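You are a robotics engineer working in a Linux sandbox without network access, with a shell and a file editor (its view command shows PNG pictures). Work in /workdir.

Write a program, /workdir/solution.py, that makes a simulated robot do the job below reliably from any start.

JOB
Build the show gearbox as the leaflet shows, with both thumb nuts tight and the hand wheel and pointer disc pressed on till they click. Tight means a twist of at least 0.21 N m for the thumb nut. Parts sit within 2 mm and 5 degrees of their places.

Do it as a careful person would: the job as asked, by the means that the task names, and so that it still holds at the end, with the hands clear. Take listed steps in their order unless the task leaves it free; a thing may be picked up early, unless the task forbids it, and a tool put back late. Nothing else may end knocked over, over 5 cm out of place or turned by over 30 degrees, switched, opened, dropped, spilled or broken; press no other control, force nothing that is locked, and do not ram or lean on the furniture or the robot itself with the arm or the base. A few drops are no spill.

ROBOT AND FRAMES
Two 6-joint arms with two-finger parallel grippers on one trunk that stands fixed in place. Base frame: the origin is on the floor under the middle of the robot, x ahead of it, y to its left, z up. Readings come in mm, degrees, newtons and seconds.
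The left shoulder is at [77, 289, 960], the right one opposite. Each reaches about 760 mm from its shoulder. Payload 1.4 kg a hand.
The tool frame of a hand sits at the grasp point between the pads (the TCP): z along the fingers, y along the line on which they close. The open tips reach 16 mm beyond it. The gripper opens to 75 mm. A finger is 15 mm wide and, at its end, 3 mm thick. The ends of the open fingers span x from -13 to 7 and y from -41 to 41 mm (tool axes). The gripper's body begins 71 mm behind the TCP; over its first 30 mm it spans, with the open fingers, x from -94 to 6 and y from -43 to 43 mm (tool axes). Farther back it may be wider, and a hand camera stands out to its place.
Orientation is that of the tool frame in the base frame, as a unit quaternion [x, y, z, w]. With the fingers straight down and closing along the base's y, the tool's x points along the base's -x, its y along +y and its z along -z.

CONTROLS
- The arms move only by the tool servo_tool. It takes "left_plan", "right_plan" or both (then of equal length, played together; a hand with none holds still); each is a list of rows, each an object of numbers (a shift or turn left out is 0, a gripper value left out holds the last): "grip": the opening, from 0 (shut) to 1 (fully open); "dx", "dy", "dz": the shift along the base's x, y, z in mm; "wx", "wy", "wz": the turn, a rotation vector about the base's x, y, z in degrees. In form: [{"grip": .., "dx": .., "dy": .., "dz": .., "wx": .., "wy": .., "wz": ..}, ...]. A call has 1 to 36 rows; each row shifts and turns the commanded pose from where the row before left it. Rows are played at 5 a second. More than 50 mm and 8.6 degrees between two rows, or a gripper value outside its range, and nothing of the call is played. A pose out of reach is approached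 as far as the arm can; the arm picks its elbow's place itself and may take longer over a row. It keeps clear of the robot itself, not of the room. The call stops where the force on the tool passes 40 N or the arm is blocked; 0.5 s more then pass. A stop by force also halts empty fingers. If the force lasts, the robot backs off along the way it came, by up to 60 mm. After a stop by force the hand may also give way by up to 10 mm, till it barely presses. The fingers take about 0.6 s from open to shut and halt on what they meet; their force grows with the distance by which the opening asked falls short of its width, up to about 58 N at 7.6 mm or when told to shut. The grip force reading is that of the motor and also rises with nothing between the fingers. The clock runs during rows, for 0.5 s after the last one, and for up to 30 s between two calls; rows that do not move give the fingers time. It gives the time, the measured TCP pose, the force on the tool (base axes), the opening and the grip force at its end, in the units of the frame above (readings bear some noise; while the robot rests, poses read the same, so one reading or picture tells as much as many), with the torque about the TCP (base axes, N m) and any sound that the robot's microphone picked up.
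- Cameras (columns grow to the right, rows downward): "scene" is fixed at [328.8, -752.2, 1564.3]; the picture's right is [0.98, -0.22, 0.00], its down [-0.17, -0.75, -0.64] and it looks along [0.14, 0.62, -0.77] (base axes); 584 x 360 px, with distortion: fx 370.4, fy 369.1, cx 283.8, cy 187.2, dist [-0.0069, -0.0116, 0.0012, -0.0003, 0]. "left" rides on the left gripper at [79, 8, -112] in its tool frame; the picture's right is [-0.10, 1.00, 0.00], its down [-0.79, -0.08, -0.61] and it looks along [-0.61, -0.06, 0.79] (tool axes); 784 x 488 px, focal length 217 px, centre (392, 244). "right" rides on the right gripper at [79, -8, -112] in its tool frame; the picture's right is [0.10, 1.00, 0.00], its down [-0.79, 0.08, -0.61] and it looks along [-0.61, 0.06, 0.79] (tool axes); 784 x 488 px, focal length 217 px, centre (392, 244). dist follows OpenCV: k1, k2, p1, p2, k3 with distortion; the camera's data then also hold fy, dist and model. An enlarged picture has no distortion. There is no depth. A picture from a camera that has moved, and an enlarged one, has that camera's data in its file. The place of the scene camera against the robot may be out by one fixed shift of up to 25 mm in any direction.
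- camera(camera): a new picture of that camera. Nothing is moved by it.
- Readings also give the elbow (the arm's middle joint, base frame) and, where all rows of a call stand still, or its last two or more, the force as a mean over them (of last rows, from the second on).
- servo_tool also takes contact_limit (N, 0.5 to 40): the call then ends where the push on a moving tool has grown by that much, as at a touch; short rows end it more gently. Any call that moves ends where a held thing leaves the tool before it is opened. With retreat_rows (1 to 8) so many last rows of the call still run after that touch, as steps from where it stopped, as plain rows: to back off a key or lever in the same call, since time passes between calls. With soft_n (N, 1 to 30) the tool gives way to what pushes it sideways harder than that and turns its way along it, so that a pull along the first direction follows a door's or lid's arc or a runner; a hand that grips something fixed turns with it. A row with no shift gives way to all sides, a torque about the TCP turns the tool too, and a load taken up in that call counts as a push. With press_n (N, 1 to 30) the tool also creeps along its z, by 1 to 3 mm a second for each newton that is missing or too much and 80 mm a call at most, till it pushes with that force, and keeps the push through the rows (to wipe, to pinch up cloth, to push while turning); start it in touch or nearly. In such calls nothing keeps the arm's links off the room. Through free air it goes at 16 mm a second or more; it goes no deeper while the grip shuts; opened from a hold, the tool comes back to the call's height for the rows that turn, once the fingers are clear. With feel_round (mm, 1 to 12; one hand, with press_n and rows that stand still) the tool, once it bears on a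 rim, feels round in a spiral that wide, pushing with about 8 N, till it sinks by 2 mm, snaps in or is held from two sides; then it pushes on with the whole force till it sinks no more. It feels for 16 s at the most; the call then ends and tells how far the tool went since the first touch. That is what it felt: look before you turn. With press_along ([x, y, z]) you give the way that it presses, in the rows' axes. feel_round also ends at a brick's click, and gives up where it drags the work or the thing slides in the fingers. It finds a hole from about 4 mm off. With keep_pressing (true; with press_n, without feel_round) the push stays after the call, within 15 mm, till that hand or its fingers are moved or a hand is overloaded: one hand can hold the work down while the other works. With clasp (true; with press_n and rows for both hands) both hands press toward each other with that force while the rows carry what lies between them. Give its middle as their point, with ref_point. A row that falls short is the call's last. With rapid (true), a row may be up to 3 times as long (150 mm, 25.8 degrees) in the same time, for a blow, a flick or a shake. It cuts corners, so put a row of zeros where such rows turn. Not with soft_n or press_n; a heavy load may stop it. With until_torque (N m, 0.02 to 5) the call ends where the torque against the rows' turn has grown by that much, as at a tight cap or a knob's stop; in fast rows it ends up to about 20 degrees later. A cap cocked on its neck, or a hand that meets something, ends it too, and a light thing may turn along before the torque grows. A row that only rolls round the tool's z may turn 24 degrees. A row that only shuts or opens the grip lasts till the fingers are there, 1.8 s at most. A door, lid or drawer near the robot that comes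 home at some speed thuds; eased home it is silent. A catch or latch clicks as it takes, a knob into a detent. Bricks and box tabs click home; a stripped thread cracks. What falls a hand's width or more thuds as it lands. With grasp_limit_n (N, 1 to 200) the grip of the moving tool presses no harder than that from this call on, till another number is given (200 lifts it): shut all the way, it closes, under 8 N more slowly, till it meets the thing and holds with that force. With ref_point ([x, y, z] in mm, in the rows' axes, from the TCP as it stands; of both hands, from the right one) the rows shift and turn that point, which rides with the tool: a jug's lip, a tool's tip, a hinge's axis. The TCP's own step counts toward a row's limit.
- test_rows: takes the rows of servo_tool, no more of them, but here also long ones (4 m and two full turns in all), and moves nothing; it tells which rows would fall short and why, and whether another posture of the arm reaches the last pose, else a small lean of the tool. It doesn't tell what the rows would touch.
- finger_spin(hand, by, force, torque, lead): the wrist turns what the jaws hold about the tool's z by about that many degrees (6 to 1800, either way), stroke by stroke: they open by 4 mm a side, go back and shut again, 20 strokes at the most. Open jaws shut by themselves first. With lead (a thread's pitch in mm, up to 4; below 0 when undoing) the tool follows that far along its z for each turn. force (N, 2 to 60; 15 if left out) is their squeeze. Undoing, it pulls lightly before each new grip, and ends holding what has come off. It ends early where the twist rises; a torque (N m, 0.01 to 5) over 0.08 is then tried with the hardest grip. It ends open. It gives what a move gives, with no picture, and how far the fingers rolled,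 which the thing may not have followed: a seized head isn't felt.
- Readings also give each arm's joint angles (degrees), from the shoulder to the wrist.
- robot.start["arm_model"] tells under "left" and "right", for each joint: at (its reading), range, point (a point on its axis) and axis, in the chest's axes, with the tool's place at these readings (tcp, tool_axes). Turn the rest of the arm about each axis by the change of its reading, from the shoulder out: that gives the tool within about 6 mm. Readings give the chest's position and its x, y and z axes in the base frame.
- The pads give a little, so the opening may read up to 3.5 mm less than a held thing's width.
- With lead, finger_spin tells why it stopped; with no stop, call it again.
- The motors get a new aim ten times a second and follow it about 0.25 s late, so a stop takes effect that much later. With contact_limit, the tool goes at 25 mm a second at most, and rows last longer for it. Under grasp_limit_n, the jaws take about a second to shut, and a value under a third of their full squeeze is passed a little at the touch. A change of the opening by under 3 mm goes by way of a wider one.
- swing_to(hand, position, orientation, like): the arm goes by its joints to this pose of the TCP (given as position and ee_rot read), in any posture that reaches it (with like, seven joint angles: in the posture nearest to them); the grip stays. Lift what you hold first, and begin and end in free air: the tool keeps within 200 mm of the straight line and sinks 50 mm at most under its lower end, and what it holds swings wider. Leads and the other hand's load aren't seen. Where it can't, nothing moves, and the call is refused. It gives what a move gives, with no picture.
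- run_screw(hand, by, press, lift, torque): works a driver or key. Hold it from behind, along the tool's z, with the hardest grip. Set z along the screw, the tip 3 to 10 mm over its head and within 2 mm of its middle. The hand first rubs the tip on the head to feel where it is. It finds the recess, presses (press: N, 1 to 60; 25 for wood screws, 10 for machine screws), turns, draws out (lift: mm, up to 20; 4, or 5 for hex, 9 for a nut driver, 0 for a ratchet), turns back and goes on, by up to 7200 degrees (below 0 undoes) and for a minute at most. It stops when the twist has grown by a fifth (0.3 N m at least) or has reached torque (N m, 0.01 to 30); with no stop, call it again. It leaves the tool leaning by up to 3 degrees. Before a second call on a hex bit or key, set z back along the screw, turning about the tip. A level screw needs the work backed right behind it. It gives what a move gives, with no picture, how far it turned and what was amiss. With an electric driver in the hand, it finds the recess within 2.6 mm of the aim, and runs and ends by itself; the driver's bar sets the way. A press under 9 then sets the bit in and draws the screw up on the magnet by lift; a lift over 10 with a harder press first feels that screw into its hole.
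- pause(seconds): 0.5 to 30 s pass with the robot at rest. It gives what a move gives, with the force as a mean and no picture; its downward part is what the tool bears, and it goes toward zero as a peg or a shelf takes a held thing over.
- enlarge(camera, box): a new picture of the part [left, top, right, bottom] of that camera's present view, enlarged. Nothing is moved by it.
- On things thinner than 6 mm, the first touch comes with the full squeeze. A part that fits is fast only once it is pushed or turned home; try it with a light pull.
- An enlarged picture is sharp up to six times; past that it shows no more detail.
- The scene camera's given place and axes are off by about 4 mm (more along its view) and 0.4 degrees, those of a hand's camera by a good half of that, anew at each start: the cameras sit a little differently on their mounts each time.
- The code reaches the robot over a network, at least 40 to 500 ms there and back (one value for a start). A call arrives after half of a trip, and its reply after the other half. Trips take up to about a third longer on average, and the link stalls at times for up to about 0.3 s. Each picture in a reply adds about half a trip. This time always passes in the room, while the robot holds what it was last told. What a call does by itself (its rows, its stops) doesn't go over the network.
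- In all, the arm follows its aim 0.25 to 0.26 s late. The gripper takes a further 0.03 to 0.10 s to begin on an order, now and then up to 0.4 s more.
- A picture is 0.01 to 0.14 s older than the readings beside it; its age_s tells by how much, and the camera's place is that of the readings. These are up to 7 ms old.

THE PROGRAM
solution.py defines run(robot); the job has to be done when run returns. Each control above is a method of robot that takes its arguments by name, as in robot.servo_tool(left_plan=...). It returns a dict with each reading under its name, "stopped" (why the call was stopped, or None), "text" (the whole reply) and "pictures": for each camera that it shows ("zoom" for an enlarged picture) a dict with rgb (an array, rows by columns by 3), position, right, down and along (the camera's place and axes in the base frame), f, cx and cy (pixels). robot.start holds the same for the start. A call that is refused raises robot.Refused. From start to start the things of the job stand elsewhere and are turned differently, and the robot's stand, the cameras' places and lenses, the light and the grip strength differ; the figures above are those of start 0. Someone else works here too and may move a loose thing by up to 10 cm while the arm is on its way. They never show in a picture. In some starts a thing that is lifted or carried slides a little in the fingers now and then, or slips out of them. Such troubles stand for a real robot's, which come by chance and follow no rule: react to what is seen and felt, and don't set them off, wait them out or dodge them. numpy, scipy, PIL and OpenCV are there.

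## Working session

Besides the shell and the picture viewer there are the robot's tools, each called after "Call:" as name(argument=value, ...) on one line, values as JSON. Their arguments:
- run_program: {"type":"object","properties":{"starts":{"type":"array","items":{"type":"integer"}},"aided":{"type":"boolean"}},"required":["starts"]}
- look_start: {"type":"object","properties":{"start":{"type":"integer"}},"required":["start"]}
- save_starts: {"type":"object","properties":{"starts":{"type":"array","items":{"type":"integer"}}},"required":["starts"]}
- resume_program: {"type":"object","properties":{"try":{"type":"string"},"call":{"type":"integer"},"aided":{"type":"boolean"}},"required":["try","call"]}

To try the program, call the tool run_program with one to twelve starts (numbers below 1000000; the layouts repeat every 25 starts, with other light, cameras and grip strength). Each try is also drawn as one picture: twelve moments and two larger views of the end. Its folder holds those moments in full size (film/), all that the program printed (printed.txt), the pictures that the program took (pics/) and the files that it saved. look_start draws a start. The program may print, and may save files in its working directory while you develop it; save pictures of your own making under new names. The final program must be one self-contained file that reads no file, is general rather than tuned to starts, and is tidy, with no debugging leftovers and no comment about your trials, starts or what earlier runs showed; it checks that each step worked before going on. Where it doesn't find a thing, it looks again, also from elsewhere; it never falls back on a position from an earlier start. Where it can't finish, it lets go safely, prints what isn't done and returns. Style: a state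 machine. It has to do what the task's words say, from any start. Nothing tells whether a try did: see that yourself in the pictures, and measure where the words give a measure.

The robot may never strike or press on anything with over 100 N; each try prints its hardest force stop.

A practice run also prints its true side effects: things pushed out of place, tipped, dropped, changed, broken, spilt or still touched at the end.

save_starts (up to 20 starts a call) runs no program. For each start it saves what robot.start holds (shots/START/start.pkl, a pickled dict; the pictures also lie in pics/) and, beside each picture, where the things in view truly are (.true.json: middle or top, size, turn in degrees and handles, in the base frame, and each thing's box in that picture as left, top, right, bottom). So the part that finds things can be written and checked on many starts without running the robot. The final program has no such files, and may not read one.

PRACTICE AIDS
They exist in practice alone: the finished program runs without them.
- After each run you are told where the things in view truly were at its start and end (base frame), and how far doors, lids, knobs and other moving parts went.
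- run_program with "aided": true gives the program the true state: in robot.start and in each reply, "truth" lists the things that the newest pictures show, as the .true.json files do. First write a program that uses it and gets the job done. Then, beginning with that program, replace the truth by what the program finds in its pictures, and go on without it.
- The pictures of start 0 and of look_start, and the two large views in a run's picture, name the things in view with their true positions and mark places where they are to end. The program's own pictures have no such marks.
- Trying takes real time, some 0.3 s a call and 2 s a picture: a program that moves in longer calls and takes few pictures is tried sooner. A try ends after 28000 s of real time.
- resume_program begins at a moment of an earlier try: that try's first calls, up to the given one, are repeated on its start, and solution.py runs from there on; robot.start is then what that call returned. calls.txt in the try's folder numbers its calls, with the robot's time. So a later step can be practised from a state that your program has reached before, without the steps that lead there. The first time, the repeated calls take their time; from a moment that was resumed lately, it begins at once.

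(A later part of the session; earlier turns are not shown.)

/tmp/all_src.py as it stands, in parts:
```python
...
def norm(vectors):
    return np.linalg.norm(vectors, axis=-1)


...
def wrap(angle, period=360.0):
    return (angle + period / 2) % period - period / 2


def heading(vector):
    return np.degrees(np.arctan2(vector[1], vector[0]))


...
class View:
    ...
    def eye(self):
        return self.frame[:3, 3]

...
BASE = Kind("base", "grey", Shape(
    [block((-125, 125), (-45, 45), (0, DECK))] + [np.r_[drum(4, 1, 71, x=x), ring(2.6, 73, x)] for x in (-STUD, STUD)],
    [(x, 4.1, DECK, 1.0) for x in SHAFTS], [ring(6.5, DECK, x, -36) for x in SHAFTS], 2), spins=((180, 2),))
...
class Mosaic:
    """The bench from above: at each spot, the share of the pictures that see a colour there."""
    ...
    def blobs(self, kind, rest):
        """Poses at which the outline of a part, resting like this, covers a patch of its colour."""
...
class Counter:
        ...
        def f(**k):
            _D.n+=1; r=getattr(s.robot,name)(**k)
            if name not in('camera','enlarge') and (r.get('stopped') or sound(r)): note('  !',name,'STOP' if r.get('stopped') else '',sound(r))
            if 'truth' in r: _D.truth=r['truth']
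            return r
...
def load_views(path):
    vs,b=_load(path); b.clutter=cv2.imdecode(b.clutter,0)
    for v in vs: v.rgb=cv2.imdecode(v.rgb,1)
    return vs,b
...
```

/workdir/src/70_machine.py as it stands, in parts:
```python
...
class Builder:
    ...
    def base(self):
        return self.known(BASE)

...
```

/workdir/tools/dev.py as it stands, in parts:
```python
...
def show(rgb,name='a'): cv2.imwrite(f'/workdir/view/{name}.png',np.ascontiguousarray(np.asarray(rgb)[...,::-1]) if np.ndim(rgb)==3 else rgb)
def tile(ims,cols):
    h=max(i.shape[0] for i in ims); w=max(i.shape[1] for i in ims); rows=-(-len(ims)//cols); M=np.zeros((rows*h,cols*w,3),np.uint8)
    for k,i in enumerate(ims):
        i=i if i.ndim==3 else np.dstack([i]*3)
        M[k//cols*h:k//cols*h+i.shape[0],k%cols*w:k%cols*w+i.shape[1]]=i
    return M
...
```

```bash
cd /workdir && cat > /tmp/b.py <<'E'
exec(open('/workdir/tools/dev.py').read())
ims=[]
for run in sorted(glob.glob('/workdir/runs/02[12]_*')):
    vs,b=load_views(sorted(glob.glob(f'{run}/sv*.pkl'))[0])
    m=Mosaic(vs,17); B=m.blobs(BASE,np.eye(4))
    print(run[-8:],[(round(float(s),2),int(norm((f-b.base.frame)[:2,3])),int(wrap(heading(f[:3,0])-heading(b.base.frame[:3,0]),180))) for f,s in B],flush=True)
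    c=np.int32((b.base.frame[:2,3]-Mosaic.CORNER)/2); sl=(slice(c[0]-60,c[0]+60),slice(c[1]-95,c[1]+95))
    ims.append(cv2.resize(np.uint8(255*np.dstack([m.shares['grey'][sl],m.shares['blue'][sl],m.shares['bench'][sl]])),None,fx=2,fy=2))
show(tile(ims,4))
E
OMP_NUM_THREADS=1 python /tmp/b.py
```

```text
_start11 [(0.87, 3, 0), (0.48, 352, 89), (0.48, 253, -5), (0.47, 574, 3), (0.46, 280, -4), (0.41, 520, 1), (0.41, 390, 84), (0.4, 400, 50), (0.4, 731, 0), (0.39, 168, 0), (0.37, 413, 0), (0.37, 275, 0), (0.37, 411, 0), (0.37, 273, 0), (0.36, 393, 0), (0.36, 280, 0), (0.36, 291, 0), (0.36, 324, 0), (0.36, 304, 0), (0.36, 336, 0), (0.36, 510, 89), (0.36, 322, 0), (0.36, 510, 0), (0.36, 511, 89), (0.36, 468, 0), (0.36, 342, 0), (0.36, 515, 89), (0.36, 360, 0), (0.36, 301, 0), (0.36, 385, 0), (0.36, 514, 89), (0.36, 517, 89), (0.36, 523, 89), (0.36, 251, -4), (0.35, 602, 89), (0.35, 580, 89), (0.35, 738, 0), (0.34, 658, 3), (0.32, 108, 74), (0.31, 747, -37), (0.31, 704, 0), (0.31, 757, 0), (0.3, 235, 18), (0.3, 684, -88), (0.29, 539, -88), (0.29, 90, 74), (0.28, 145, -20), (0.28, 656, 87), (0.28, 535, -67), (0.28, 338, -67), (0.28, 429, -67), (0.28, 382, -67), (0.27, 476, -67), (0.27, 366, -67), (0.27, 413, -67), (0.27, 461, -67), (0.27, 328, -67), (0.27, 561, -67), (0.27, 487, -69), (0.27, 444, -67), (0.27, 396, -67), (0.27, 335, -67), (0.27, 327, -67), (0.27, 383, -67), (0.27, 355, -67), (0.26, 219, -24), (0.25, 697, 89), (0.25, 618, 80), (0.25, 187, -24), (0.25, 687, -73), (0.24, 681, -19), (0.24, 648, -75), (0.24, 607, 7), (0.23, 81, -88), (0.23, 654, -17), (0.21, 643, 55), (0.21, 66, -73), (0.21, 116, -75)]
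_start12 [(0.48, 321, -89), (0.48, 295, -3), (0.47, 266, -1), (0.47, 2, 0), (0.46, 571, 2), (0.42, 743, 9), (0.41, 520, 2), (0.38, 329, -87), (0.36, 412, 0), (0.36, 318, 0), (0.36, 309, 0), (0.36, 671, 4), (0.36, 292, 0), (0.36, 276, -1), (0.36, 263, -3), (0.36, 553, 0), (0.36, 576, 0), (0.36, 274, -1), (0.36, 510, -89), (0.36, 273, -3), (0.36, 511, -89), (0.36, 517, -89), (0.36, 296, 0), (0.36, 365, 0), (0.36, 319, 0), (0.35, 410, 0), (0.35, 460, 0), (0.35, 720, -1), (0.35, 518, -89), (0.35, 513, -89), (0.35, 542, -89), (0.35, 766, -1), (0.35, 578, -89), (0.35, 594, -89), (0.34, 157, 7), (0.34, 666, 88), (0.33, 315, 56), (0.33, 505, -89), (0.32, 478, -89), (0.32, 557, 54), (0.31, 538, 67), (0.29, 623, 9), (0.29, 599, 35), (0.28, 117, 80), (0.28, 157, 13), (0.27, 656, 86), (0.27, 100, 7), (0.27, 640, -63), (0.26, 303, -59), (0.26, 303, -59), (0.25, 92, -72), (0.24, 316, -55), (0.24, 684, -76), (0.24, 586, 7), (0.24, 194, 11), (0.23, 616, 82), (0.22, 793, 82)]
_start13 [(0.91, 1, 0), (0.69, 277, 0), (0.68, 271, 0), (0.68, 319, 0), (0.68, 355, 0), (0.68, 377, 0), (0.65, 298, 0), (0.64, 371, 0), (0.64, 394, -2), (0.63, 421, -2), (0.63, 465, -2), (0.63, 490, -2), (0.61, 577, -2), (0.6, 656, -2), (0.6, 700, 0), (0.52, 656, 0), (0.49, 256, 0), (0.47, 367, -86), (0.45, 232, 0), (0.45, 108, 1), (0.43, 574, 3), (0.42, 158, 1), (0.41, 332, 87), (0.41, 542, 89), (0.4, 529, 81), (0.36, 236, 0), (0.36, 522, 89), (0.36, 528, 89), (0.36, 227, 0), (0.36, 515, 89), (0.36, 518, 89), (0.35, 614, 89), (0.35, 556, -88), (0.33, 149, 0), (0.32, 489, 87), (0.32, 421, -88), (0.32, 506, 1), (0.32, 465, 89), (0.31, 92, 79), (0.31, 104, -85), (0.28, 638, 79), (0.28, 253, 42), (0.27, 435, 89), (0.23, 562, 89), (0.23, 283, -70), (0.23, 206, 63), (0.23, 539, -88), (0.22, 610, 87), (0.22, 323, 18), (0.21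, 682, -60), (0.21, 618, 87), (0.21, 587, -56), (0.21, 651, -64), (0.21, 305, 89), (0.21, 558, -8)]
_start14 [(0.86, 3, 0), (0.78, 839, 89), (0.56, 65, 0), (0.48, 358, 89), (0.48, 388, -84), (0.47, 281, 3), (0.45, 569, 3), (0.45, 272, 5), (0.37, 524, 1), (0.37, 289, 0), (0.37, 338, 0), (0.37, 320, 0), (0.37, 419, 0), (0.37, 699, 3), (0.36, 305, 0), (0.36, 751, -7), (0.36, 514, 0), (0.36, 476, 0), (0.36, 540, 0), (0.36, 556, 0), (0.36, 638, 0), (0.36, 719, 89), (0.36, 339, 0), (0.36, 413, 0), (0.36, 277, 0), (0.36, 453, 0), (0.36, 371, 0), (0.36, 273, 0), (0.36, 286, 0), (0.36, 396, 0), (0.36, 599, 89), (0.36, 325, 0), (0.36, 265, 7), (0.36, 522, 89), (0.36, 572, 89), (0.36, 528, 89), (0.36, 262, 5), (0.36, 510, 89), (0.36, 755, 0), (0.36, 804, 0), (0.36, 259, 5), (0.35, 542, 89), (0.35, 147, 7), (0.34, 675, -88), (0.34, 509, 89), (0.34, 513, 89), (0.31, 114, 78), (0.31, 641, 5), (0.3, 341, 89), (0.29, 846, -75), (0.29, 439, -75), (0.29, 340, -75), (0.29, 343, -75), (0.29, 337, -75), (0.28, 359, -75), (0.28, 350, -75), (0.28, 373, -75), (0.28, 804, -73), (0.28, 549, -73), (0.28, 386, -75), (0.28, 512, -80), (0.28, 379, -73), (0.28, 401, -73), (0.28, 411, -73), (0.28, 339, -75), (0.28, 509, -75), (0.28, 598, -73), (0.28, 490, -73), (0.28, 356, -73), (0.28, 614, -73), (0.28, 474, -73), (0.28, 636, -73), (0.28, 689, -73), (0.28, 776, 89), (0.28, 737, -73), (0.26, 653, 7), (0.26, 740, 0), (0.25, 619, 78), (0.25, 513, 39), (0.25, 56, -49), (0.24, 273, -30), (0.24, 656, 87), (0.24, 66, 52), (0.24, 476, 65), (0.24, 313, 9)]
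_start15 [(0.87, 3, 0), (0.51, 401, -89), (0.48, 316, -5), (0.45, 572, 2), (0.44, 262, -3), (0.44, 742, -12), (0.42, 355, 84), (0.39, 495, -89), (0.37, 506, 2), (0.37, 586, 0), (0.37, 300, 0), (0.37, 307, 0), (0.36, 303, 0), (0.36, 526, 0), (0.36, 163, 0), (0.36, 417, 0), (0.36, 622, 0), (0.36, 279, 0), (0.36, 410, 0), (0.36, 388, 0), (0.36, 274, 0), (0.36, 361, 0), (0.36, 274, 0), (0.36, 511, -89), (0.36, 517, -89), (0.36, 371, 0), (0.36, 720, -1), (0.36, 765, 0), (0.36, 746, 0), (0.36, 524, -89), (0.36, 538, -89), (0.36, 512, -89), (0.36, 690, -1), (0.36, 272, -3), (0.36, 281, -3), (0.35, 610, -89), (0.35, 583, -89), (0.35, 567, -89), (0.35, 523, 2), (0.34, 671, 4), (0.33, 112, 86), (0.32, 469, 80), (0.32, 681, -89), (0.3, 350, -84), (0.3, 805, -80), (0.3, 345, -89), (0.29, 132, -55), (0.29, 490, -74), (0.29, 528, -74), (0.29, 608, -74), (0.29, 575, -74), (0.29, 715, -76), (0.28, 449, -74), (0.28, 411, -74), (0.28, 393, -74), (0.28, 372, -74), (0.28, 348, -72), (0.28, 356, -72), (0.28, 335, -72), (0.28, 496, -72), (0.28, 385, -72), (0.28, 616, 80), (0.28, 339, -72), (0.28, 341, -72), (0.28, 406, -72), (0.28, 464, -72), (0.28, 335, -72), (0.28, 509, 39), (0.28, 620, 7), (0.27, 506, 20), (0.27, 100, 86), (0.26, 652, -89), (0.25, 83, -78), (0.25, 251, -18), (0.24, 588, 7), (0.24, 802, -82), (0.24, 330, -89), (0.23, 684, -76)]
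_start16 [(0.9, 3, 0), (0.51, 650, 0), (0.49, 332, 83), (0.48, 239, -4), (0.47, 405, 89), (0.47, 291, -6), (0.41, 491, 89), (0.41, 573, 2), (0.41, 163, 0), (0.39, 133, 4), (0.39, 505, 0), (0.37, 468, 87), (0.36, 334, 0), (0.36, 524, 0), (0.36, 406, 0), (0.36, 316, 0), (0.36, 301, 0), (0.36, 466, 0), (0.36, 512, 89), (0.36, 290, 0), (0.36, 279, 0), (0.36, 273, 0), (0.36, 275, 0), (0.36, 514, 89), (0.36, 250, -4), (0.36, 241, -6), (0.36, 514, -89), (0.36, 313, 0), (0.36, 521, 89), (0.35, 600, -89), (0.35, 570, -89), (0.34, 632, 79), (0.33, 616, 0), (0.32, 111, 87), (0.31, 108, 89), (0.3, 744, -64), (0.3, 138, -38), (0.3, 672, -6), (0.28, 178, -36), (0.27, 354, -68), (0.27, 392, -68), (0.27, 670, -60), (0.27, 414, 8), (0.27, 325, -68), (0.27, 368, -68), (0.27, 329, -68), (0.27, 476, 89), (0.27, 379, -64), (0.27, 367, -64), (0.27, 449, 74), (0.27, 424, -64), (0.27, 443, -64), (0.26, 325, -64), (0.26, 522, -64), (0.26, 697, 89), (0.26, 546, -64), (0.26, 345, -64), (0.26, 571, -64), (0.26, 333, -62), (0.23, 269, -19), (0.22, 152, -4)]
_start17 [(0.49, 397, -88), (0.49, 283, 0), (0.48, 3, 0), (0.48, 489, 87), (0.48, 240, 1), (0.47, 336, 89), (0.45, 575, 3), (0.41, 506, 1), (0.41, 733, 0), (0.4, 132, -10), (0.39, 35, 0), (0.37, 739, 0), (0.37, 418, 0), (0.36, 308, 0), (0.36, 503, 0), (0.36, 414, 0), (0.36, 446, 0), (0.36, 304, 0), (0.36, 475, 0), (0.36, 330, 0), (0.36, 277, 0), (0.36, 369, 0), (0.36, 346, 0), (0.36, 273, 0), (0.36, 276, 0), (0.36, 514, 89), (0.36, 241, 0), (0.36, 510, 89), (0.36, 512, -88), (0.36, 523, 89), (0.36, 657, 3), (0.35, 598, 89), (0.34, 105, 3), (0.33, 705, 0), (0.28, 706, 89), (0.28, 655, 89), (0.27, 405, -68), (0.27, 334, -68), (0.27, 437, -70), (0.27, 457, -70), (0.27, 329, -68), (0.27, 611, -8), (0.27, 384, -68), (0.27, 368, -68), (0.27, 338, -68),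 (0.27, 562, -64), (0.27, 504, -64), (0.27, 434, -68), (0.27, 522, -64), (0.27, 619, 79), (0.26, 343, -85), (0.26, 214, 6), (0.25, 113, -86), (0.25, 657, -68), (0.25, 605, 6), (0.24, 512, 89), (0.24, 767, 0), (0.24, 685, -86), (0.24, 685, -15), (0.24, 284, 0), (0.24, 757, -2), (0.23, 150, -28), (0.22, 702, 89), (0.22, 98, -85), (0.22, 724, 89), (0.22, 368, -4), (0.22, 735, -10), (0.22, 637, 57), (0.22, 384, -4)]
1_start4 [(0.9, 4, 0), (0.52, 423, 89), (0.5, 841, -84), (0.48, 280, 1), (0.48, 375, -88), (0.46, 312, 1), (0.45, 570, 1), (0.42, 512, 1), (0.41, 168, 0), (0.41, 421, 29), (0.41, 700, 1), (0.4, 114, -4), (0.39, 718, 89), (0.37, 753, -7), (0.37, 489, 84), (0.37, 276, 1), (0.37, 279, 0), (0.37, 408, 0), (0.36, 271, 0), (0.36, 532, 0), (0.36, 468, 0), (0.36, 333, 0), (0.36, 350, 0), (0.36, 367, 0), (0.36, 570, 0), (0.36, 591, 89), (0.36, 541, 89), (0.36, 282, 1), (0.36, 568, 89), (0.36, 279, 1), (0.36, 525, 89), (0.36, 622, 89), (0.36, 277, 0), (0.36, 297, 0), (0.36, 629, 0), (0.36, 599, 0), (0.36, 505, 89), (0.35, 838, 89), (0.35, 644, 3), (0.34, 317, 3), (0.34, 510, 89), (0.33, 412, 0), (0.33, 366, 0), (0.33, 748, -7), (0.32, 786, -7), (0.31, 441, 7), (0.3, 711, -4), (0.3, 117, 72), (0.3, 785, -62), (0.28, 778, 89), (0.28, 365, 42), (0.28, 99, -88), (0.27, 452, -64), (0.27, 390, -60), (0.27, 745, 0), (0.26, 754, -64), (0.26, 80, 85), (0.26, 671, -58), (0.26, 105, 85), (0.26, 92, 72), (0.26, 373, -58), (0.26, 576, -58), (0.26, 463, -58), (0.26, 443, -58), (0.26, 340, -60), (0.26, 656, 87), (0.26, 388, -58), (0.26, 546, -58), (0.26, 520, -58), (0.26, 697, -58), (0.26, 409, -58), (0.25, 611, -58), (0.25, 641, -58), (0.25, 777, 0), (0.25, 618, 76), (0.25, 290, 78), (0.24, 128, -65), (0.24, 587, 9), (0.24, 490, -84), (0.23, 307, -28), (0.23, 252, -34), (0.23, 661, -7),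 (0.23, 308, 52), (0.22, 778, 0), (0.22, 320, -47), (0.22, 411, -13), (0.21, 310, -41), (0.2, 576, 0)]
1_start6 [(0.76, 3, 0), (0.5, 90, 2), (0.48, 275, 6), (0.48, 292, 4), (0.46, 353, -89), (0.45, 747, 10), (0.43, 570, 2), (0.42, 518, 2), (0.38, 171, -6), (0.38, 141, -8), (0.37, 542, 2), (0.37, 459, -89), (0.37, 145, -6), (0.37, 681, 4), (0.37, 784, 0), (0.37, 765, -1), (0.36, 509, -89), (0.36, 301, 0), (0.36, 516, 88), (0.36, 511, -89), (0.36, 275, -1), (0.36, 276, -1), (0.36, 288, 0), (0.36, 314, 0), (0.36, 559, 0), (0.36, 576, 0), (0.36, 332, 0), (0.36, 541, -1), (0.36, 271, 4), (0.36, 267, 6), (0.36, 480, 0), (0.36, 502, 0), (0.36, 320, 0), (0.35, 287, -1), (0.35, 405, 0), (0.35, 369, 0), (0.35, 409, 0), (0.35, 368, 0), (0.35, 553, -89), (0.35, 571, -89), (0.35, 594, -89), (0.34, 338, -49), (0.33, 523, -55), (0.32, 631, 10), (0.31, 793, -81), (0.31, 280, -89), (0.31, 109, 88), (0.3, 587, 32), (0.28, 656, -89), (0.27, 691, -74), (0.26, 90, -78), (0.26, 109, 88), (0.25, 655, 85), (0.25, 297, 49), (0.24, 267, 19), (0.24, 617, 83), (0.24, 588, 10), (0.23, 142, -6), (0.21, 71, 68), (0.21, 679, 0)]
1_start7 [(0.9, 3, 0), (0.54, 669, 0), (0.49, 215, 4), (0.48, 200, 5), (0.48, 490, -89), (0.47, 326, -84), (0.46, 110, 4), (0.46, 306, -89), (0.41, 506, 2), (0.4, 581, 2), (0.37, 690, 0), (0.37, 517, 0), (0.37, 729, 0), (0.36, 479, 0), (0.36, 338, 0), (0.36, 494, 0), (0.36, 305, 0), (0.36, 374, 0), (0.36, 287, 0), (0.36, 564, 0), (0.36, 419, 0), (0.36, 196, 4), (0.36, 275, 0), (0.36, 512, -89), (0.36, 621, 0), (0.36, 594, 0), (0.36, 188, 4), (0.36, 190, 4), (0.36, 188, 4), (0.36, 277, 0), (0.36, 326, 0), (0.36, 287, 0), (0.36, 297, 0), (0.36, 116, 2), (0.36, 559, -89), (0.35, 580, -89), (0.35, 595, -89), (0.35, 545, -89), (0.35, 532, -89), (0.33, 378, -89), (0.32, 404, -89), (0.32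, 268, -87), (0.31, 96, 77), (0.31, 115, 77), (0.29, 65, 41), (0.29, 647, 84), (0.29, 338, -72), (0.29, 83, 67), (0.29, 342, -63), (0.29, 330, 64), (0.28, 750, -67), (0.27, 720, -67), (0.27, 688, -67), (0.27, 649, -67), (0.27, 520, -63), (0.27, 379, -63), (0.27, 365, -63), (0.27, 577, -63), (0.27, 319, -63), (0.27, 474, -63), (0.27, 331, -63), (0.27, 489, -63), (0.27, 338, -63), (0.27, 456, -63), (0.27, 621, -67), (0.27, 431, -63), (0.27, 320, -63), (0.26, 385, -63), (0.26, 462, -63), (0.26, 416, -63), (0.26, 144, -14), (0.25, 616, 82), (0.24, 569, -9), (0.24, 266, -9), (0.24, 637, 9), (0.24, 581, -70), (0.23, 306, -27), (0.22, 228, -7), (0.21, 619, -89), (0.21, 568, 0), (0.21, 539, -89), (0.2, 480, 4), (0.2, 693, -87)]
start100 [(0.88, 3, 0), (0.53, 402, -89), (0.48, 831, -89), (0.48, 489, -89), (0.48, 372, -83), (0.47, 273, 4), (0.45, 292, 6), (0.45, 505, 2), (0.44, 570, 2), (0.43, 112, 2), (0.42, 169, -6), (0.38, 717, 88), (0.37, 748, 0), (0.36, 282, 0), (0.36, 567, 0), (0.36, 330, 0), (0.36, 272, 0), (0.36, 272, 0), (0.36, 269, 0), (0.36, 534, 0), (0.36, 352, 0), (0.36, 397, 0), (0.36, 510, 0), (0.36, 418, 0), (0.36, 280, 0), (0.36, 295, 0), (0.36, 264, 4), (0.36, 525, -89), (0.36, 533, -89), (0.36, 514, -89), (0.36, 511, -89), (0.36, 328, 0), (0.36, 415, 0), (0.36, 357, 0), (0.36, 598, -89), (0.36, 569, -89), (0.35, 613, -89), (0.35, 705, 2), (0.34, 641, 4), (0.33, 788, 0), (0.32, 142, -10), (0.29, 754, 0), (0.28, 74, 64), (0.28, 805, 0), (0.28, 750, 34), (0.27, 626, -66), (0.27, 390, -63), (0.27, 607, -66), (0.27, 103, -87), (0.27, 428, -63), (0.27, 565, -66), (0.27, 445, -63), (0.27, 537, -66), (0.27, 760, 0), (0.27, 481, -63), (0.27, 354, -63), (0.26, 687, -72), (0.26, 318, -63), (0.26, 319, -63), (0.26, 326, -63), (0.26, 322, -63), (0.26, 657, -8), (0.26, 781, 0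), (0.26, 409, -59), (0.26, 451, -59), (0.26, 742, -16), (0.26, 628, 71), (0.25, 655, 86), (0.24, 794, 0), (0.24, 222, -18), (0.24, 423, 24), (0.24, 782, 0), (0.24, 73, -59), (0.24, 743, -76), (0.23, 148, -6), (0.23, 588, 9), (0.23, 94, -74), (0.22, 357, 51), (0.22, 679, -87), (0.22, 270, -18), (0.22, 80, 73)]
start101 [(0.88, 2, 0), (0.56, 80, 0), (0.54, 861, 0), (0.49, 836, 88), (0.48, 677, -89), (0.47, 259, 9), (0.44, 253, 9), (0.44, 570, 0), (0.41, 357, -89), (0.4, 130, -7), (0.39, 485, 84), (0.38, 365, -83), (0.38, 313, -80), (0.38, 511, 2), (0.37, 162, -1), (0.37, 838, 0), (0.37, 407, 0), (0.37, 371, 0), (0.37, 385, 0), (0.37, 661, 0), (0.36, 414, 0), (0.36, 372, 0), (0.36, 519, 0), (0.36, 547, 0), (0.36, 242, 9), (0.36, 342, 0), (0.36, 720, 0), (0.36, 772, 0), (0.36, 570, 0), (0.36, 584, 0), (0.36, 467, 0), (0.36, 602, 0), (0.36, 447, 0), (0.36, 327, 0), (0.36, 527, -89), (0.36, 300, 0), (0.36, 586, -89), (0.36, 576, -89), (0.36, 548, -89), (0.36, 534, -89), (0.36, 600, -89), (0.36, 503, 88), (0.36, 613, -89), (0.36, 502, -89), (0.36, 309, 0), (0.36, 513, 88), (0.36, 273, 0), (0.36, 278, 0), (0.36, 292, 0), (0.36, 282, 0), (0.35, 83, -89), (0.34, 109, -89), (0.33, 539, -89), (0.32, 114, -89), (0.32, 93, -89), (0.32, 718, -89), (0.31, 623, -89), (0.3, 133, 21), (0.3, 158, 17), (0.29, 689, 7), (0.29, 647, -67), (0.29, 669, 6), (0.29, 649, 6), (0.29, 327, -72), (0.29, 425, -89), (0.29, 303, -29), (0.29, 560, 6), (0.29, 574, -14), (0.29, 325, -65), (0.28, 331, -65), (0.28, 566, -16), (0.28, 889, -72), (0.28, 567, -16), (0.28, 575, -16), (0.28, 682, -68), (0.28, 598, -16), (0.28, 590, -16), (0.28, 787, -72), (0.28, 610, -16), (0.28, 626, -20), (0.27, 387, -67), (0.27, 755, -72), (0.27, 624, -68), (0.27, 484, -67), (0.27, 638, -20), (0.27, 426, -67), (0.27, 464, -67), (0.27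, 596, -68), (0.27, 564, -68), (0.27, 659, -18), (0.27, 336, -67), (0.27, 353, -67), (0.27, 433, -63), (0.27, 471, -63), (0.27, 416, -63), (0.27, 393, -67), (0.27, 348, 84), (0.26, 334, -83), (0.25, 69, 64), (0.25, 211, -18), (0.24, 170, 0), (0.24, 626, 71), (0.22, 342, 4), (0.22, 296, -1), (0.21, 653, -7), (0.21, 744, -18), (0.21, 181, -27), (0.2, 150, -18), (0.2, 168, -27)]
start102 [(0.61, 4, 0), (0.52, 496, -89), (0.48, 276, 0), (0.48, 245, 0), (0.47, 387, -87), (0.46, 344, 84), (0.45, 577, 2), (0.44, 749, 0), (0.41, 508, 2), (0.4, 164, 0), (0.39, 118, 2), (0.38, 267, 81), (0.38, 679, 4), (0.37, 421, 0), (0.37, 420, 0), (0.37, 406, 0), (0.37, 274, 0), (0.37, 278, 0), (0.37, 535, -89), (0.36, 349, 0), (0.36, 474, 0), (0.36, 272, 0), (0.36, 521, 0), (0.36, 512, -89), (0.36, 325, 0), (0.36, 347, 0), (0.36, 279, 0), (0.36, 303, 0), (0.36, 250, 0), (0.36, 243, 0), (0.36, 567, 0), (0.36, 510, -89), (0.36, 512, -89), (0.36, 624, -1), (0.36, 596, 0), (0.36, 805, -82), (0.36, 722, -1), (0.36, 676, -1), (0.36, 693, -1), (0.36, 532, -89), (0.35, 775, 0), (0.35, 750, -1), (0.35, 591, -89), (0.35, 682, -89), (0.35, 611, -89), (0.35, 569, -89), (0.34, 102, 88), (0.32, 629, 7), (0.31, 119, -8), (0.31, 794, -89), (0.3, 735, -83), (0.29, 511, -76), (0.29, 485, -76), (0.29, 687, -80), (0.29, 434, -74), (0.29, 378, -74), (0.29, 688, -74), (0.29, 408, -74), (0.29, 593, -80), (0.28, 357, -74), (0.28, 566, -76), (0.28, 341, -72), (0.28, 345, -72), (0.28, 353, -72), (0.28, 400, -72), (0.28, 419, -72), (0.28, 466, -72), (0.28, 385, -72), (0.27, 656, 86), (0.27, 516, -89), (0.27, 500, -72), (0.26, 313, 19), (0.26, 110, -89), (0.26, 95, -89), (0.24, 266, -7), (0.24, 237, -7), (0.24, 586, 9), (0.23, 105, 66), (0.22, 295, 82), (0.22, 85, -57), (0.22, 618, 81), (0.21, 631, 51), (0.2, 677, 2)]
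start103 [(0.86, 3, 0), (0.57, 439, -89), (0.52, 676, 0), (0.48, 265, 2), (0.47, 353, -87), (0.47, 105, 2), (0.47, 325, 2), (0.46, 493, 88), (0.43, 569, 2), (0.42, 508, 2), (0.42, 145, 9), (0.41, 421, 38), (0.37, 467, 0), (0.37, 727, 0), (0.37, 545, 0), (0.37, 676, 0), (0.37, 506, 0), (0.36, 273, 0), (0.36, 588, 0), (0.36, 609, 0), (0.36, 282, 2), (0.36, 272, 2), (0.36, 515, -89), (0.36, 318, 0), (0.36, 331, 0), (0.36, 372, 0), (0.36, 287, 0), (0.36, 297, 0), (0.35, 518, -89), (0.35, 522, -89), (0.35, 529, -89), (0.35, 593, 88), (0.35, 570, 88), (0.35, 630, -89), (0.32, 295, -18), (0.32, 363, 88), (0.31, 358, 6), (0.31, 115, -81), (0.3, 90, -83), (0.3, 100, -83), (0.3, 375, 8), (0.29, 426, 0), (0.28, 452, -89), (0.28, 732, -66), (0.27, 539, -66), (0.27, 662, -66), (0.27, 471, -66), (0.27, 605, -66), (0.27, 321, -63), (0.27, 321, -63), (0.27, 399, -63), (0.27, 346, -63), (0.26, 325, -63), (0.26, 334, -63), (0.26, 654, 86), (0.26, 355, -63), (0.26, 345, -63), (0.26, 388, 68), (0.26, 538, -89), (0.25, 234, 8), (0.25, 87, 68), (0.25, 420, 13), (0.25, 141, -35), (0.24, 215, -18), (0.24, 585, 9), (0.23, 614, 81), (0.22, 154, 8)]
start105 [(0.91, 2, 0), (0.56, 81, 0), (0.5, 840, 0), (0.48, 879, 0), (0.47, 273, 3), (0.46, 814, 89), (0.45, 285, 5), (0.44, 572, 1), (0.42, 488, 87), (0.41, 387, 84), (0.4, 377, -84), (0.4, 873, -35), (0.4, 835, 89), (0.39, 504, 1), (0.39, 520, -82), (0.39, 317, -79), (0.37, 261, 5), (0.37, 337, 0), (0.37, 529, 89), (0.37, 389, 0), (0.37, 635, 89), (0.37, 623, 89), (0.37, 356, 0), (0.36, 474, 0), (0.36, 569, 0), (0.36, 549, 0), (0.36, 507, 89), (0.36, 542, 89), (0.36, 502, 89), (0.36, 601, 89), (0.36, 585, 89), (0.36, 554, 89), (0.36, 504, 89), (0.36, 263, 5), (0.36, 523, 89), (0.36, 132, -9), (0.34, 721, 87), (0.33, 279, 22), (0.33, 286, -24), (0.33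, 750, 9), (0.33, 644, 3), (0.33, 662, 5), (0.32, 160, 0), (0.32, 85, -80), (0.31, 787, -30), (0.31, 700, -22), (0.31, 109, -80), (0.3, 325, -47), (0.3, 571, 0), (0.29, 438, 89), (0.29, 417, -88), (0.29, 693, -13), (0.29, 699, 7), (0.29, 664, -13), (0.29, 593, -13), (0.29, 604, -13), (0.29, 240, 84), (0.29, 647, -13), (0.28, 575, -13), (0.28, 629, -13), (0.28, 733, -26), (0.28, 578, -13), (0.28, 465, 0), (0.28, 586, -13), (0.27, 261, 33), (0.27, 840, 29), (0.27, 826, -32), (0.26, 759, -86), (0.26, 256, 48), (0.26, 258, -75), (0.25, 745, -28), (0.25, 630, 70), (0.24, 854, 0), (0.24, 653, -7), (0.23, 819, -62), (0.23, 144, -60), (0.22, 657, 87), (0.22, 262, 9), (0.21, 541, -88), (0.21, 241, 72), (0.21, 541, 85), (0.21, 562, 89), (0.21, 593, 9), (0.2, 213, -86)]
start108 [(0.91, 3, 0), (0.62, 402, -89), (0.55, 374, -89), (0.54, 670, 0), (0.49, 297, 0), (0.48, 289, 2), (0.41, 571, 4), (0.39, 149, -18), (0.38, 487, 88), (0.38, 506, 2), (0.37, 525, 0), (0.37, 326, 0), (0.36, 309, 0), (0.36, 338, 0), (0.36, 331, 0), (0.36, 345, 0), (0.36, 295, 0), (0.36, 275, 0), (0.36, 272, 0), (0.36, 366, 0), (0.36, 399, 0), (0.36, 315, 0), (0.36, 306, 0), (0.36, 294, 0), (0.36, 274, 0), (0.36, 278, 0), (0.36, 478, 0), (0.36, 412, 0), (0.36, 394, 0), (0.36, 448, 0), (0.36, 279, 2), (0.36, 282, 2), (0.36, 514, -89), (0.36, 513, -89), (0.36, 513, -89), (0.35, 588, -89), (0.35, 534, -89), (0.33, 237, 20), (0.33, 102, 41), (0.33, 256, 20), (0.31, 67, 50), (0.3, 649, 86), (0.3, 355, -84), (0.3, 79, -63), (0.3, 366, -89), (0.29, 683, -9), (0.29, 100, 86), (0.29, 354, -84), (0.29, 358, -84), (0.28, 612, -7), (0.28, 387, -67), (0.27, 527, -67), (0.27, 325, -67), (0.27, 590, -69), (0.27, 366, -67), (0.27, 341, -67), (0.27, 477, -67), (0.27, 336, -67), (0.27, 326, -67), (0.27, 329, -67), (0.27, 144, -20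), (0.27, 335, -67), (0.27, 350, -67), (0.27, 384, -67), (0.27, 368, -67), (0.27, 431, -67), (0.27, 464, -67), (0.27, 403, -67), (0.27, 343, -67), (0.27, 349, -67), (0.27, 296, -65), (0.26, 214, -24), (0.25, 689, -76), (0.25, 615, 82), (0.25, 189, -24), (0.24, 570, 2), (0.23, 123, -70), (0.22, 644, -7), (0.21, 692, -84), (0.21, 107, -89), (0.2, 688, 0)]
start109 [(0.9, 3, 0), (0.53, 859, 0), (0.48, 833, -89), (0.48, 306, 0), (0.48, 418, 88), (0.46, 259, 0), (0.46, 352, -87), (0.45, 567, 0), (0.44, 500, 2), (0.41, 485, 86), (0.4, 415, 43), (0.4, 315, -86), (0.4, 175, -7), (0.37, 109, 0), (0.37, 271, 0), (0.37, 589, -89), (0.37, 590, -89), (0.37, 591, -89), (0.37, 592, -89), (0.37, 593, -89), (0.37, 594, -89), (0.37, 595, -89), (0.37, 596, -89), (0.37, 597, -89), (0.37, 598, -89), (0.37, 600, -89), (0.37, 601, -89), (0.37, 602, -89), (0.37, 603, -89), (0.37, 604, -89), (0.37, 605, -89), (0.37, 606, -89), (0.37, 607, -89), (0.37, 608, -89), (0.37, 610, -89), (0.37, 611, -89), (0.37, 612, -89), (0.37, 613, -89), (0.37, 614, -89), (0.37, 615, -89), (0.37, 616, -89), (0.37, 617, -89), (0.37, 619, -89), (0.37, 620, -89), (0.36, 500, 0), (0.36, 468, 0), (0.36, 615, 0), (0.36, 500, 88), (0.36, 520, 0), (0.36, 411, 0), (0.36, 567, 0), (0.36, 502, -89), (0.36, 562, -89), (0.36, 369, 0), (0.36, 538, -89), (0.36, 296, 0), (0.36, 518, -89), (0.36, 305, 0), (0.36, 319, 0), (0.36, 510, -89), (0.35, 888, -74), (0.35, 261, 0), (0.35, 718, -89), (0.34, 719, -3), (0.33, 861, -89), (0.33, 310, 3), (0.32, 746, -18), (0.32, 770, -7), (0.32, 641, 5), (0.31, 46, 39), (0.31, 833, -74), (0.31, 118, -76), (0.31, 103, -86), (0.3, 571, 0), (0.3, 813, -9), (0.3, 409, 0), (0.29, 75, 60), (0.28, 574, -14), (0.28, 585, -14), (0.28, 569, -12), (0.28, 97, 78), (0.28, 598, -16), (0.28, 623, -16), (0.28, 624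, -16), (0.28, 625, -16), (0.28, 626, -16), (0.28, 627, -16), (0.28, 628, -16), (0.28, 628, -16), (0.28, 629, -16), (0.28, 630, -16), (0.28, 631, -16), (0.28, 632, -16), (0.28, 633, -16), (0.28, 634, -16), (0.28, 635, -16), (0.28, 635, -16), (0.28, 636, -16), (0.28, 637, -16), (0.28, 638, -16), (0.28, 639, -16), (0.28, 640, -16), (0.28, 641, -16), (0.28, 642, -16), (0.28, 643, -16), (0.28, 644, -16), (0.28, 645, -16), (0.28, 646, -16), (0.28, 647, -16), (0.28, 647, -16), (0.28, 648, -16), (0.28, 649, -16), (0.28, 650, -16), (0.28, 651, -16), (0.28, 652, -16), (0.28, 653, -16), (0.28, 654, -16), (0.28, 655, -16), (0.28, 656, -16), (0.28, 657, -16), (0.28, 658, -16), (0.28, 659, -16), (0.28, 660, -16), (0.28, 661, -16), (0.28, 662, -16), (0.28, 663, -16), (0.28, 664, -16), (0.28, 665, -16), (0.28, 667, -16), (0.28, 668, -16), (0.28, 669, -16), (0.28, 670, -16), (0.28, 671, -16), (0.28, 672, -16), (0.28, 673, -16), (0.28, 383, -63), (0.27, 771, -67), (0.27, 902, -16), (0.27, 648, -63), (0.27, 406, -74), (0.27, 426, -63), (0.27, 669, -63), (0.27, 514, -63), (0.27, 687, -63), (0.27, 624, -63), (0.27, 378, -63), (0.27, 589, -63), (0.27, 403, -63), (0.26, 571, -63), (0.26, 474, -63), (0.26, 438, -63), (0.26, 458, -63), (0.26, 354, -63), (0.26, 320, -63), (0.26, 329, -63), (0.26, 325, -63), (0.26, 342, -63), (0.26, 317, 60), (0.26, 626, 71), (0.25, 654, -9), (0.25, 494, 84), (0.24, 655, 86), (0.24, 771, 41), (0.23, 100, -89), (0.23, 159, 9), (0.22, 690, -89), (0.22, 676, -89), (0.21, 590, 9), (0.21, 113, 84), (0.21, 386, -11), (0.21, 268, -33), (0.21, 267, -18), (0.21, 571, 0), (0.2, 799, 0)]
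start110 [(0.85, 3, 0), (0.6, 389, -89), (0.52, 414, -89), (0.49, 571, 4), (0.48, 289, 0), (0.46, 310, 0), (0.41, 522, 2), (0.4, 729, 0), (0.37, 277, 0), (0.36, 530, 0), (0.36, 299, 0), (0.36, 271, 0), (0.36, 508, 0), (0.36, 271, 0), (0.36, 420, 0), (0.36, 275, 0), (0.36, 355, 0), (0.36, 375, 0), (0.36, 471, 0), (0.36, 510, -89), (0.36, 560, -89), (0.36, 530, -89), (0.36, 672, 2), (0.36, 311, 0), (0.36, 333, 0), (0.36, 284, 2), (0.36, 412, 0), (0.35, 509, -89), (0.35, 360, 0), (0.35, 605, -89), (0.35, 511, 88), (0.35, 511, -89), (0.35, 152, -9), (0.34, 734, 0), (0.34, 424, 26), (0.32, 759, 0), (0.3, 363, -89), (0.3, 371, -84), (0.3, 377, -84), (0.3, 365, -89), (0.3, 366, -89), (0.3, 363, -89), (0.29, 747, -39), (0.29, 656, 88), (0.29, 71, -50), (0.28, 64, 47), (0.27, 618, 7), (0.27, 116, -69), (0.27, 683, -85), (0.27, 706, -89), (0.27, 677, -16), (0.27, 544, -78), (0.27, 424, -63), (0.26, 559, -63), (0.26, 361, -63), (0.26, 381, -63), (0.26, 531, -63), (0.26, 612, -9), (0.26, 327, -63), (0.26, 322, -59), (0.26, 315, -59), (0.26, 317, -59), (0.26, 352, -59), (0.26, 339, -63), (0.26, 337, -59), (0.26, 326, -59), (0.26, 423, -57), (0.25, 469, -57), (0.25, 615, 80), (0.25, 487, 60), (0.25, 699, -89), (0.24, 443, 4), (0.24, 102, 86), (0.23, 587, 5), (0.22, 637, -3), (0.22, 323, 7), (0.21, 642, 58), (0.21, 547, -16), (0.21, 350, -42), (0.21, 700, -89), (0.2, 446, 71)]
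start113 [(0.7, 272, 0), (0.7, 278, 0), (0.69, 3, 0), (0.69, 321, 0), (0.67, 265, 0), (0.66, 297, 0), (0.64, 399, -2), (0.64, 373, 0), (0.61, 38, 0), (0.51, 657, 0), (0.49, 229, 0), (0.49, 258, 0), (0.47, 330, 87), (0.47, 369, -85), (0.43, 577, 2), (0.42, 535, 89), (0.4, 492, 87), (0.39, 548, 89), (0.39, 161, 1), (0.36, 528, 89), (0.36, 518, 89), (0.36, 514, 89), (0.36, 224, 0), (0.36, 231, 0), (0.36, 506, 2), (0.35, 613, 89), (0.35, 555, -88), (0.35, 655, 89), (0.33, 418, -88), (0.33, 448, 89), (0.32, 692, 89), (0.32, 426, 89), (0.31, 653, -25), (0.3, 619, -43), (0.28, 114, 85), (0.27, 254, 42), (0.27, 103, 0), (0.24, 693, -2), (0.24, 75, -73), (0.23, 563, 89), (0.23, 209, 62), (0.23, 72, 83), (0.2, 308, -85), (0.2, 641, 62)]
start116 [(0.86, 3, 0), (0.5, 653, 0), (0.49, 334, 85), (0.48, 239, -4), (0.48, 406, 89), (0.47, 293, -6), (0.43, 494, 87), (0.41, 574, 3), (0.38, 133, 1), (0.38, 513, 1), (0.37, 471, 87), (0.37, 163, 0), (0.36, 594, 0), (0.36, 338, 0), (0.36, 353, 0), (0.36, 615, 0), (0.36, 328, 0), (0.36, 273, 0), (0.36, 417, 0), (0.36, 280, 0), (0.36, 684, 0), (0.36, 453, 0), (0.36, 275, 0), (0.36, 304, 0), (0.36, 566, 0), (0.36, 281, 0), (0.36, 644, 0), (0.36, 526, 0), (0.36, 514, 89), (0.36, 361, 0), (0.36, 518, 89), (0.36, 410, 0), (0.36, 515, 89), (0.36, 388, 0), (0.36, 512, -88), (0.36, 260, -6), (0.36, 526, 89), (0.36, 518, 89), (0.36, 515, 89), (0.36, 243, -6), (0.35, 539, 3), (0.35, 596, -88), (0.35, 554, -88), (0.35, 576, -88), (0.34, 615, 89), (0.32, 633, 76), (0.3, 112, 87), (0.3, 98, 89), (0.29, 138, -40), (0.27, 179, -36), (0.27, 486, -68), (0.27, 430, -68), (0.27, 383, -68), (0.27, 457, -68), (0.27, 372, -68), (0.27, 347, -68), (0.27, 336, -68), (0.27, 387, -64), (0.27, 325, -68), (0.27, 323, -68), (0.27, 363, -64), (0.27, 456, -64), (0.27, 472, -64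), (0.27, 439, -64), (0.26, 525, -64), (0.26, 333, -64), (0.26, 573, -64), (0.26, 644, -64), (0.26, 743, -64), (0.26, 619, -64), (0.26, 692, -64), (0.24, 688, -86), (0.23, 709, 89), (0.22, 620, 89), (0.21, 270, -19), (0.21, 148, 0)]
```

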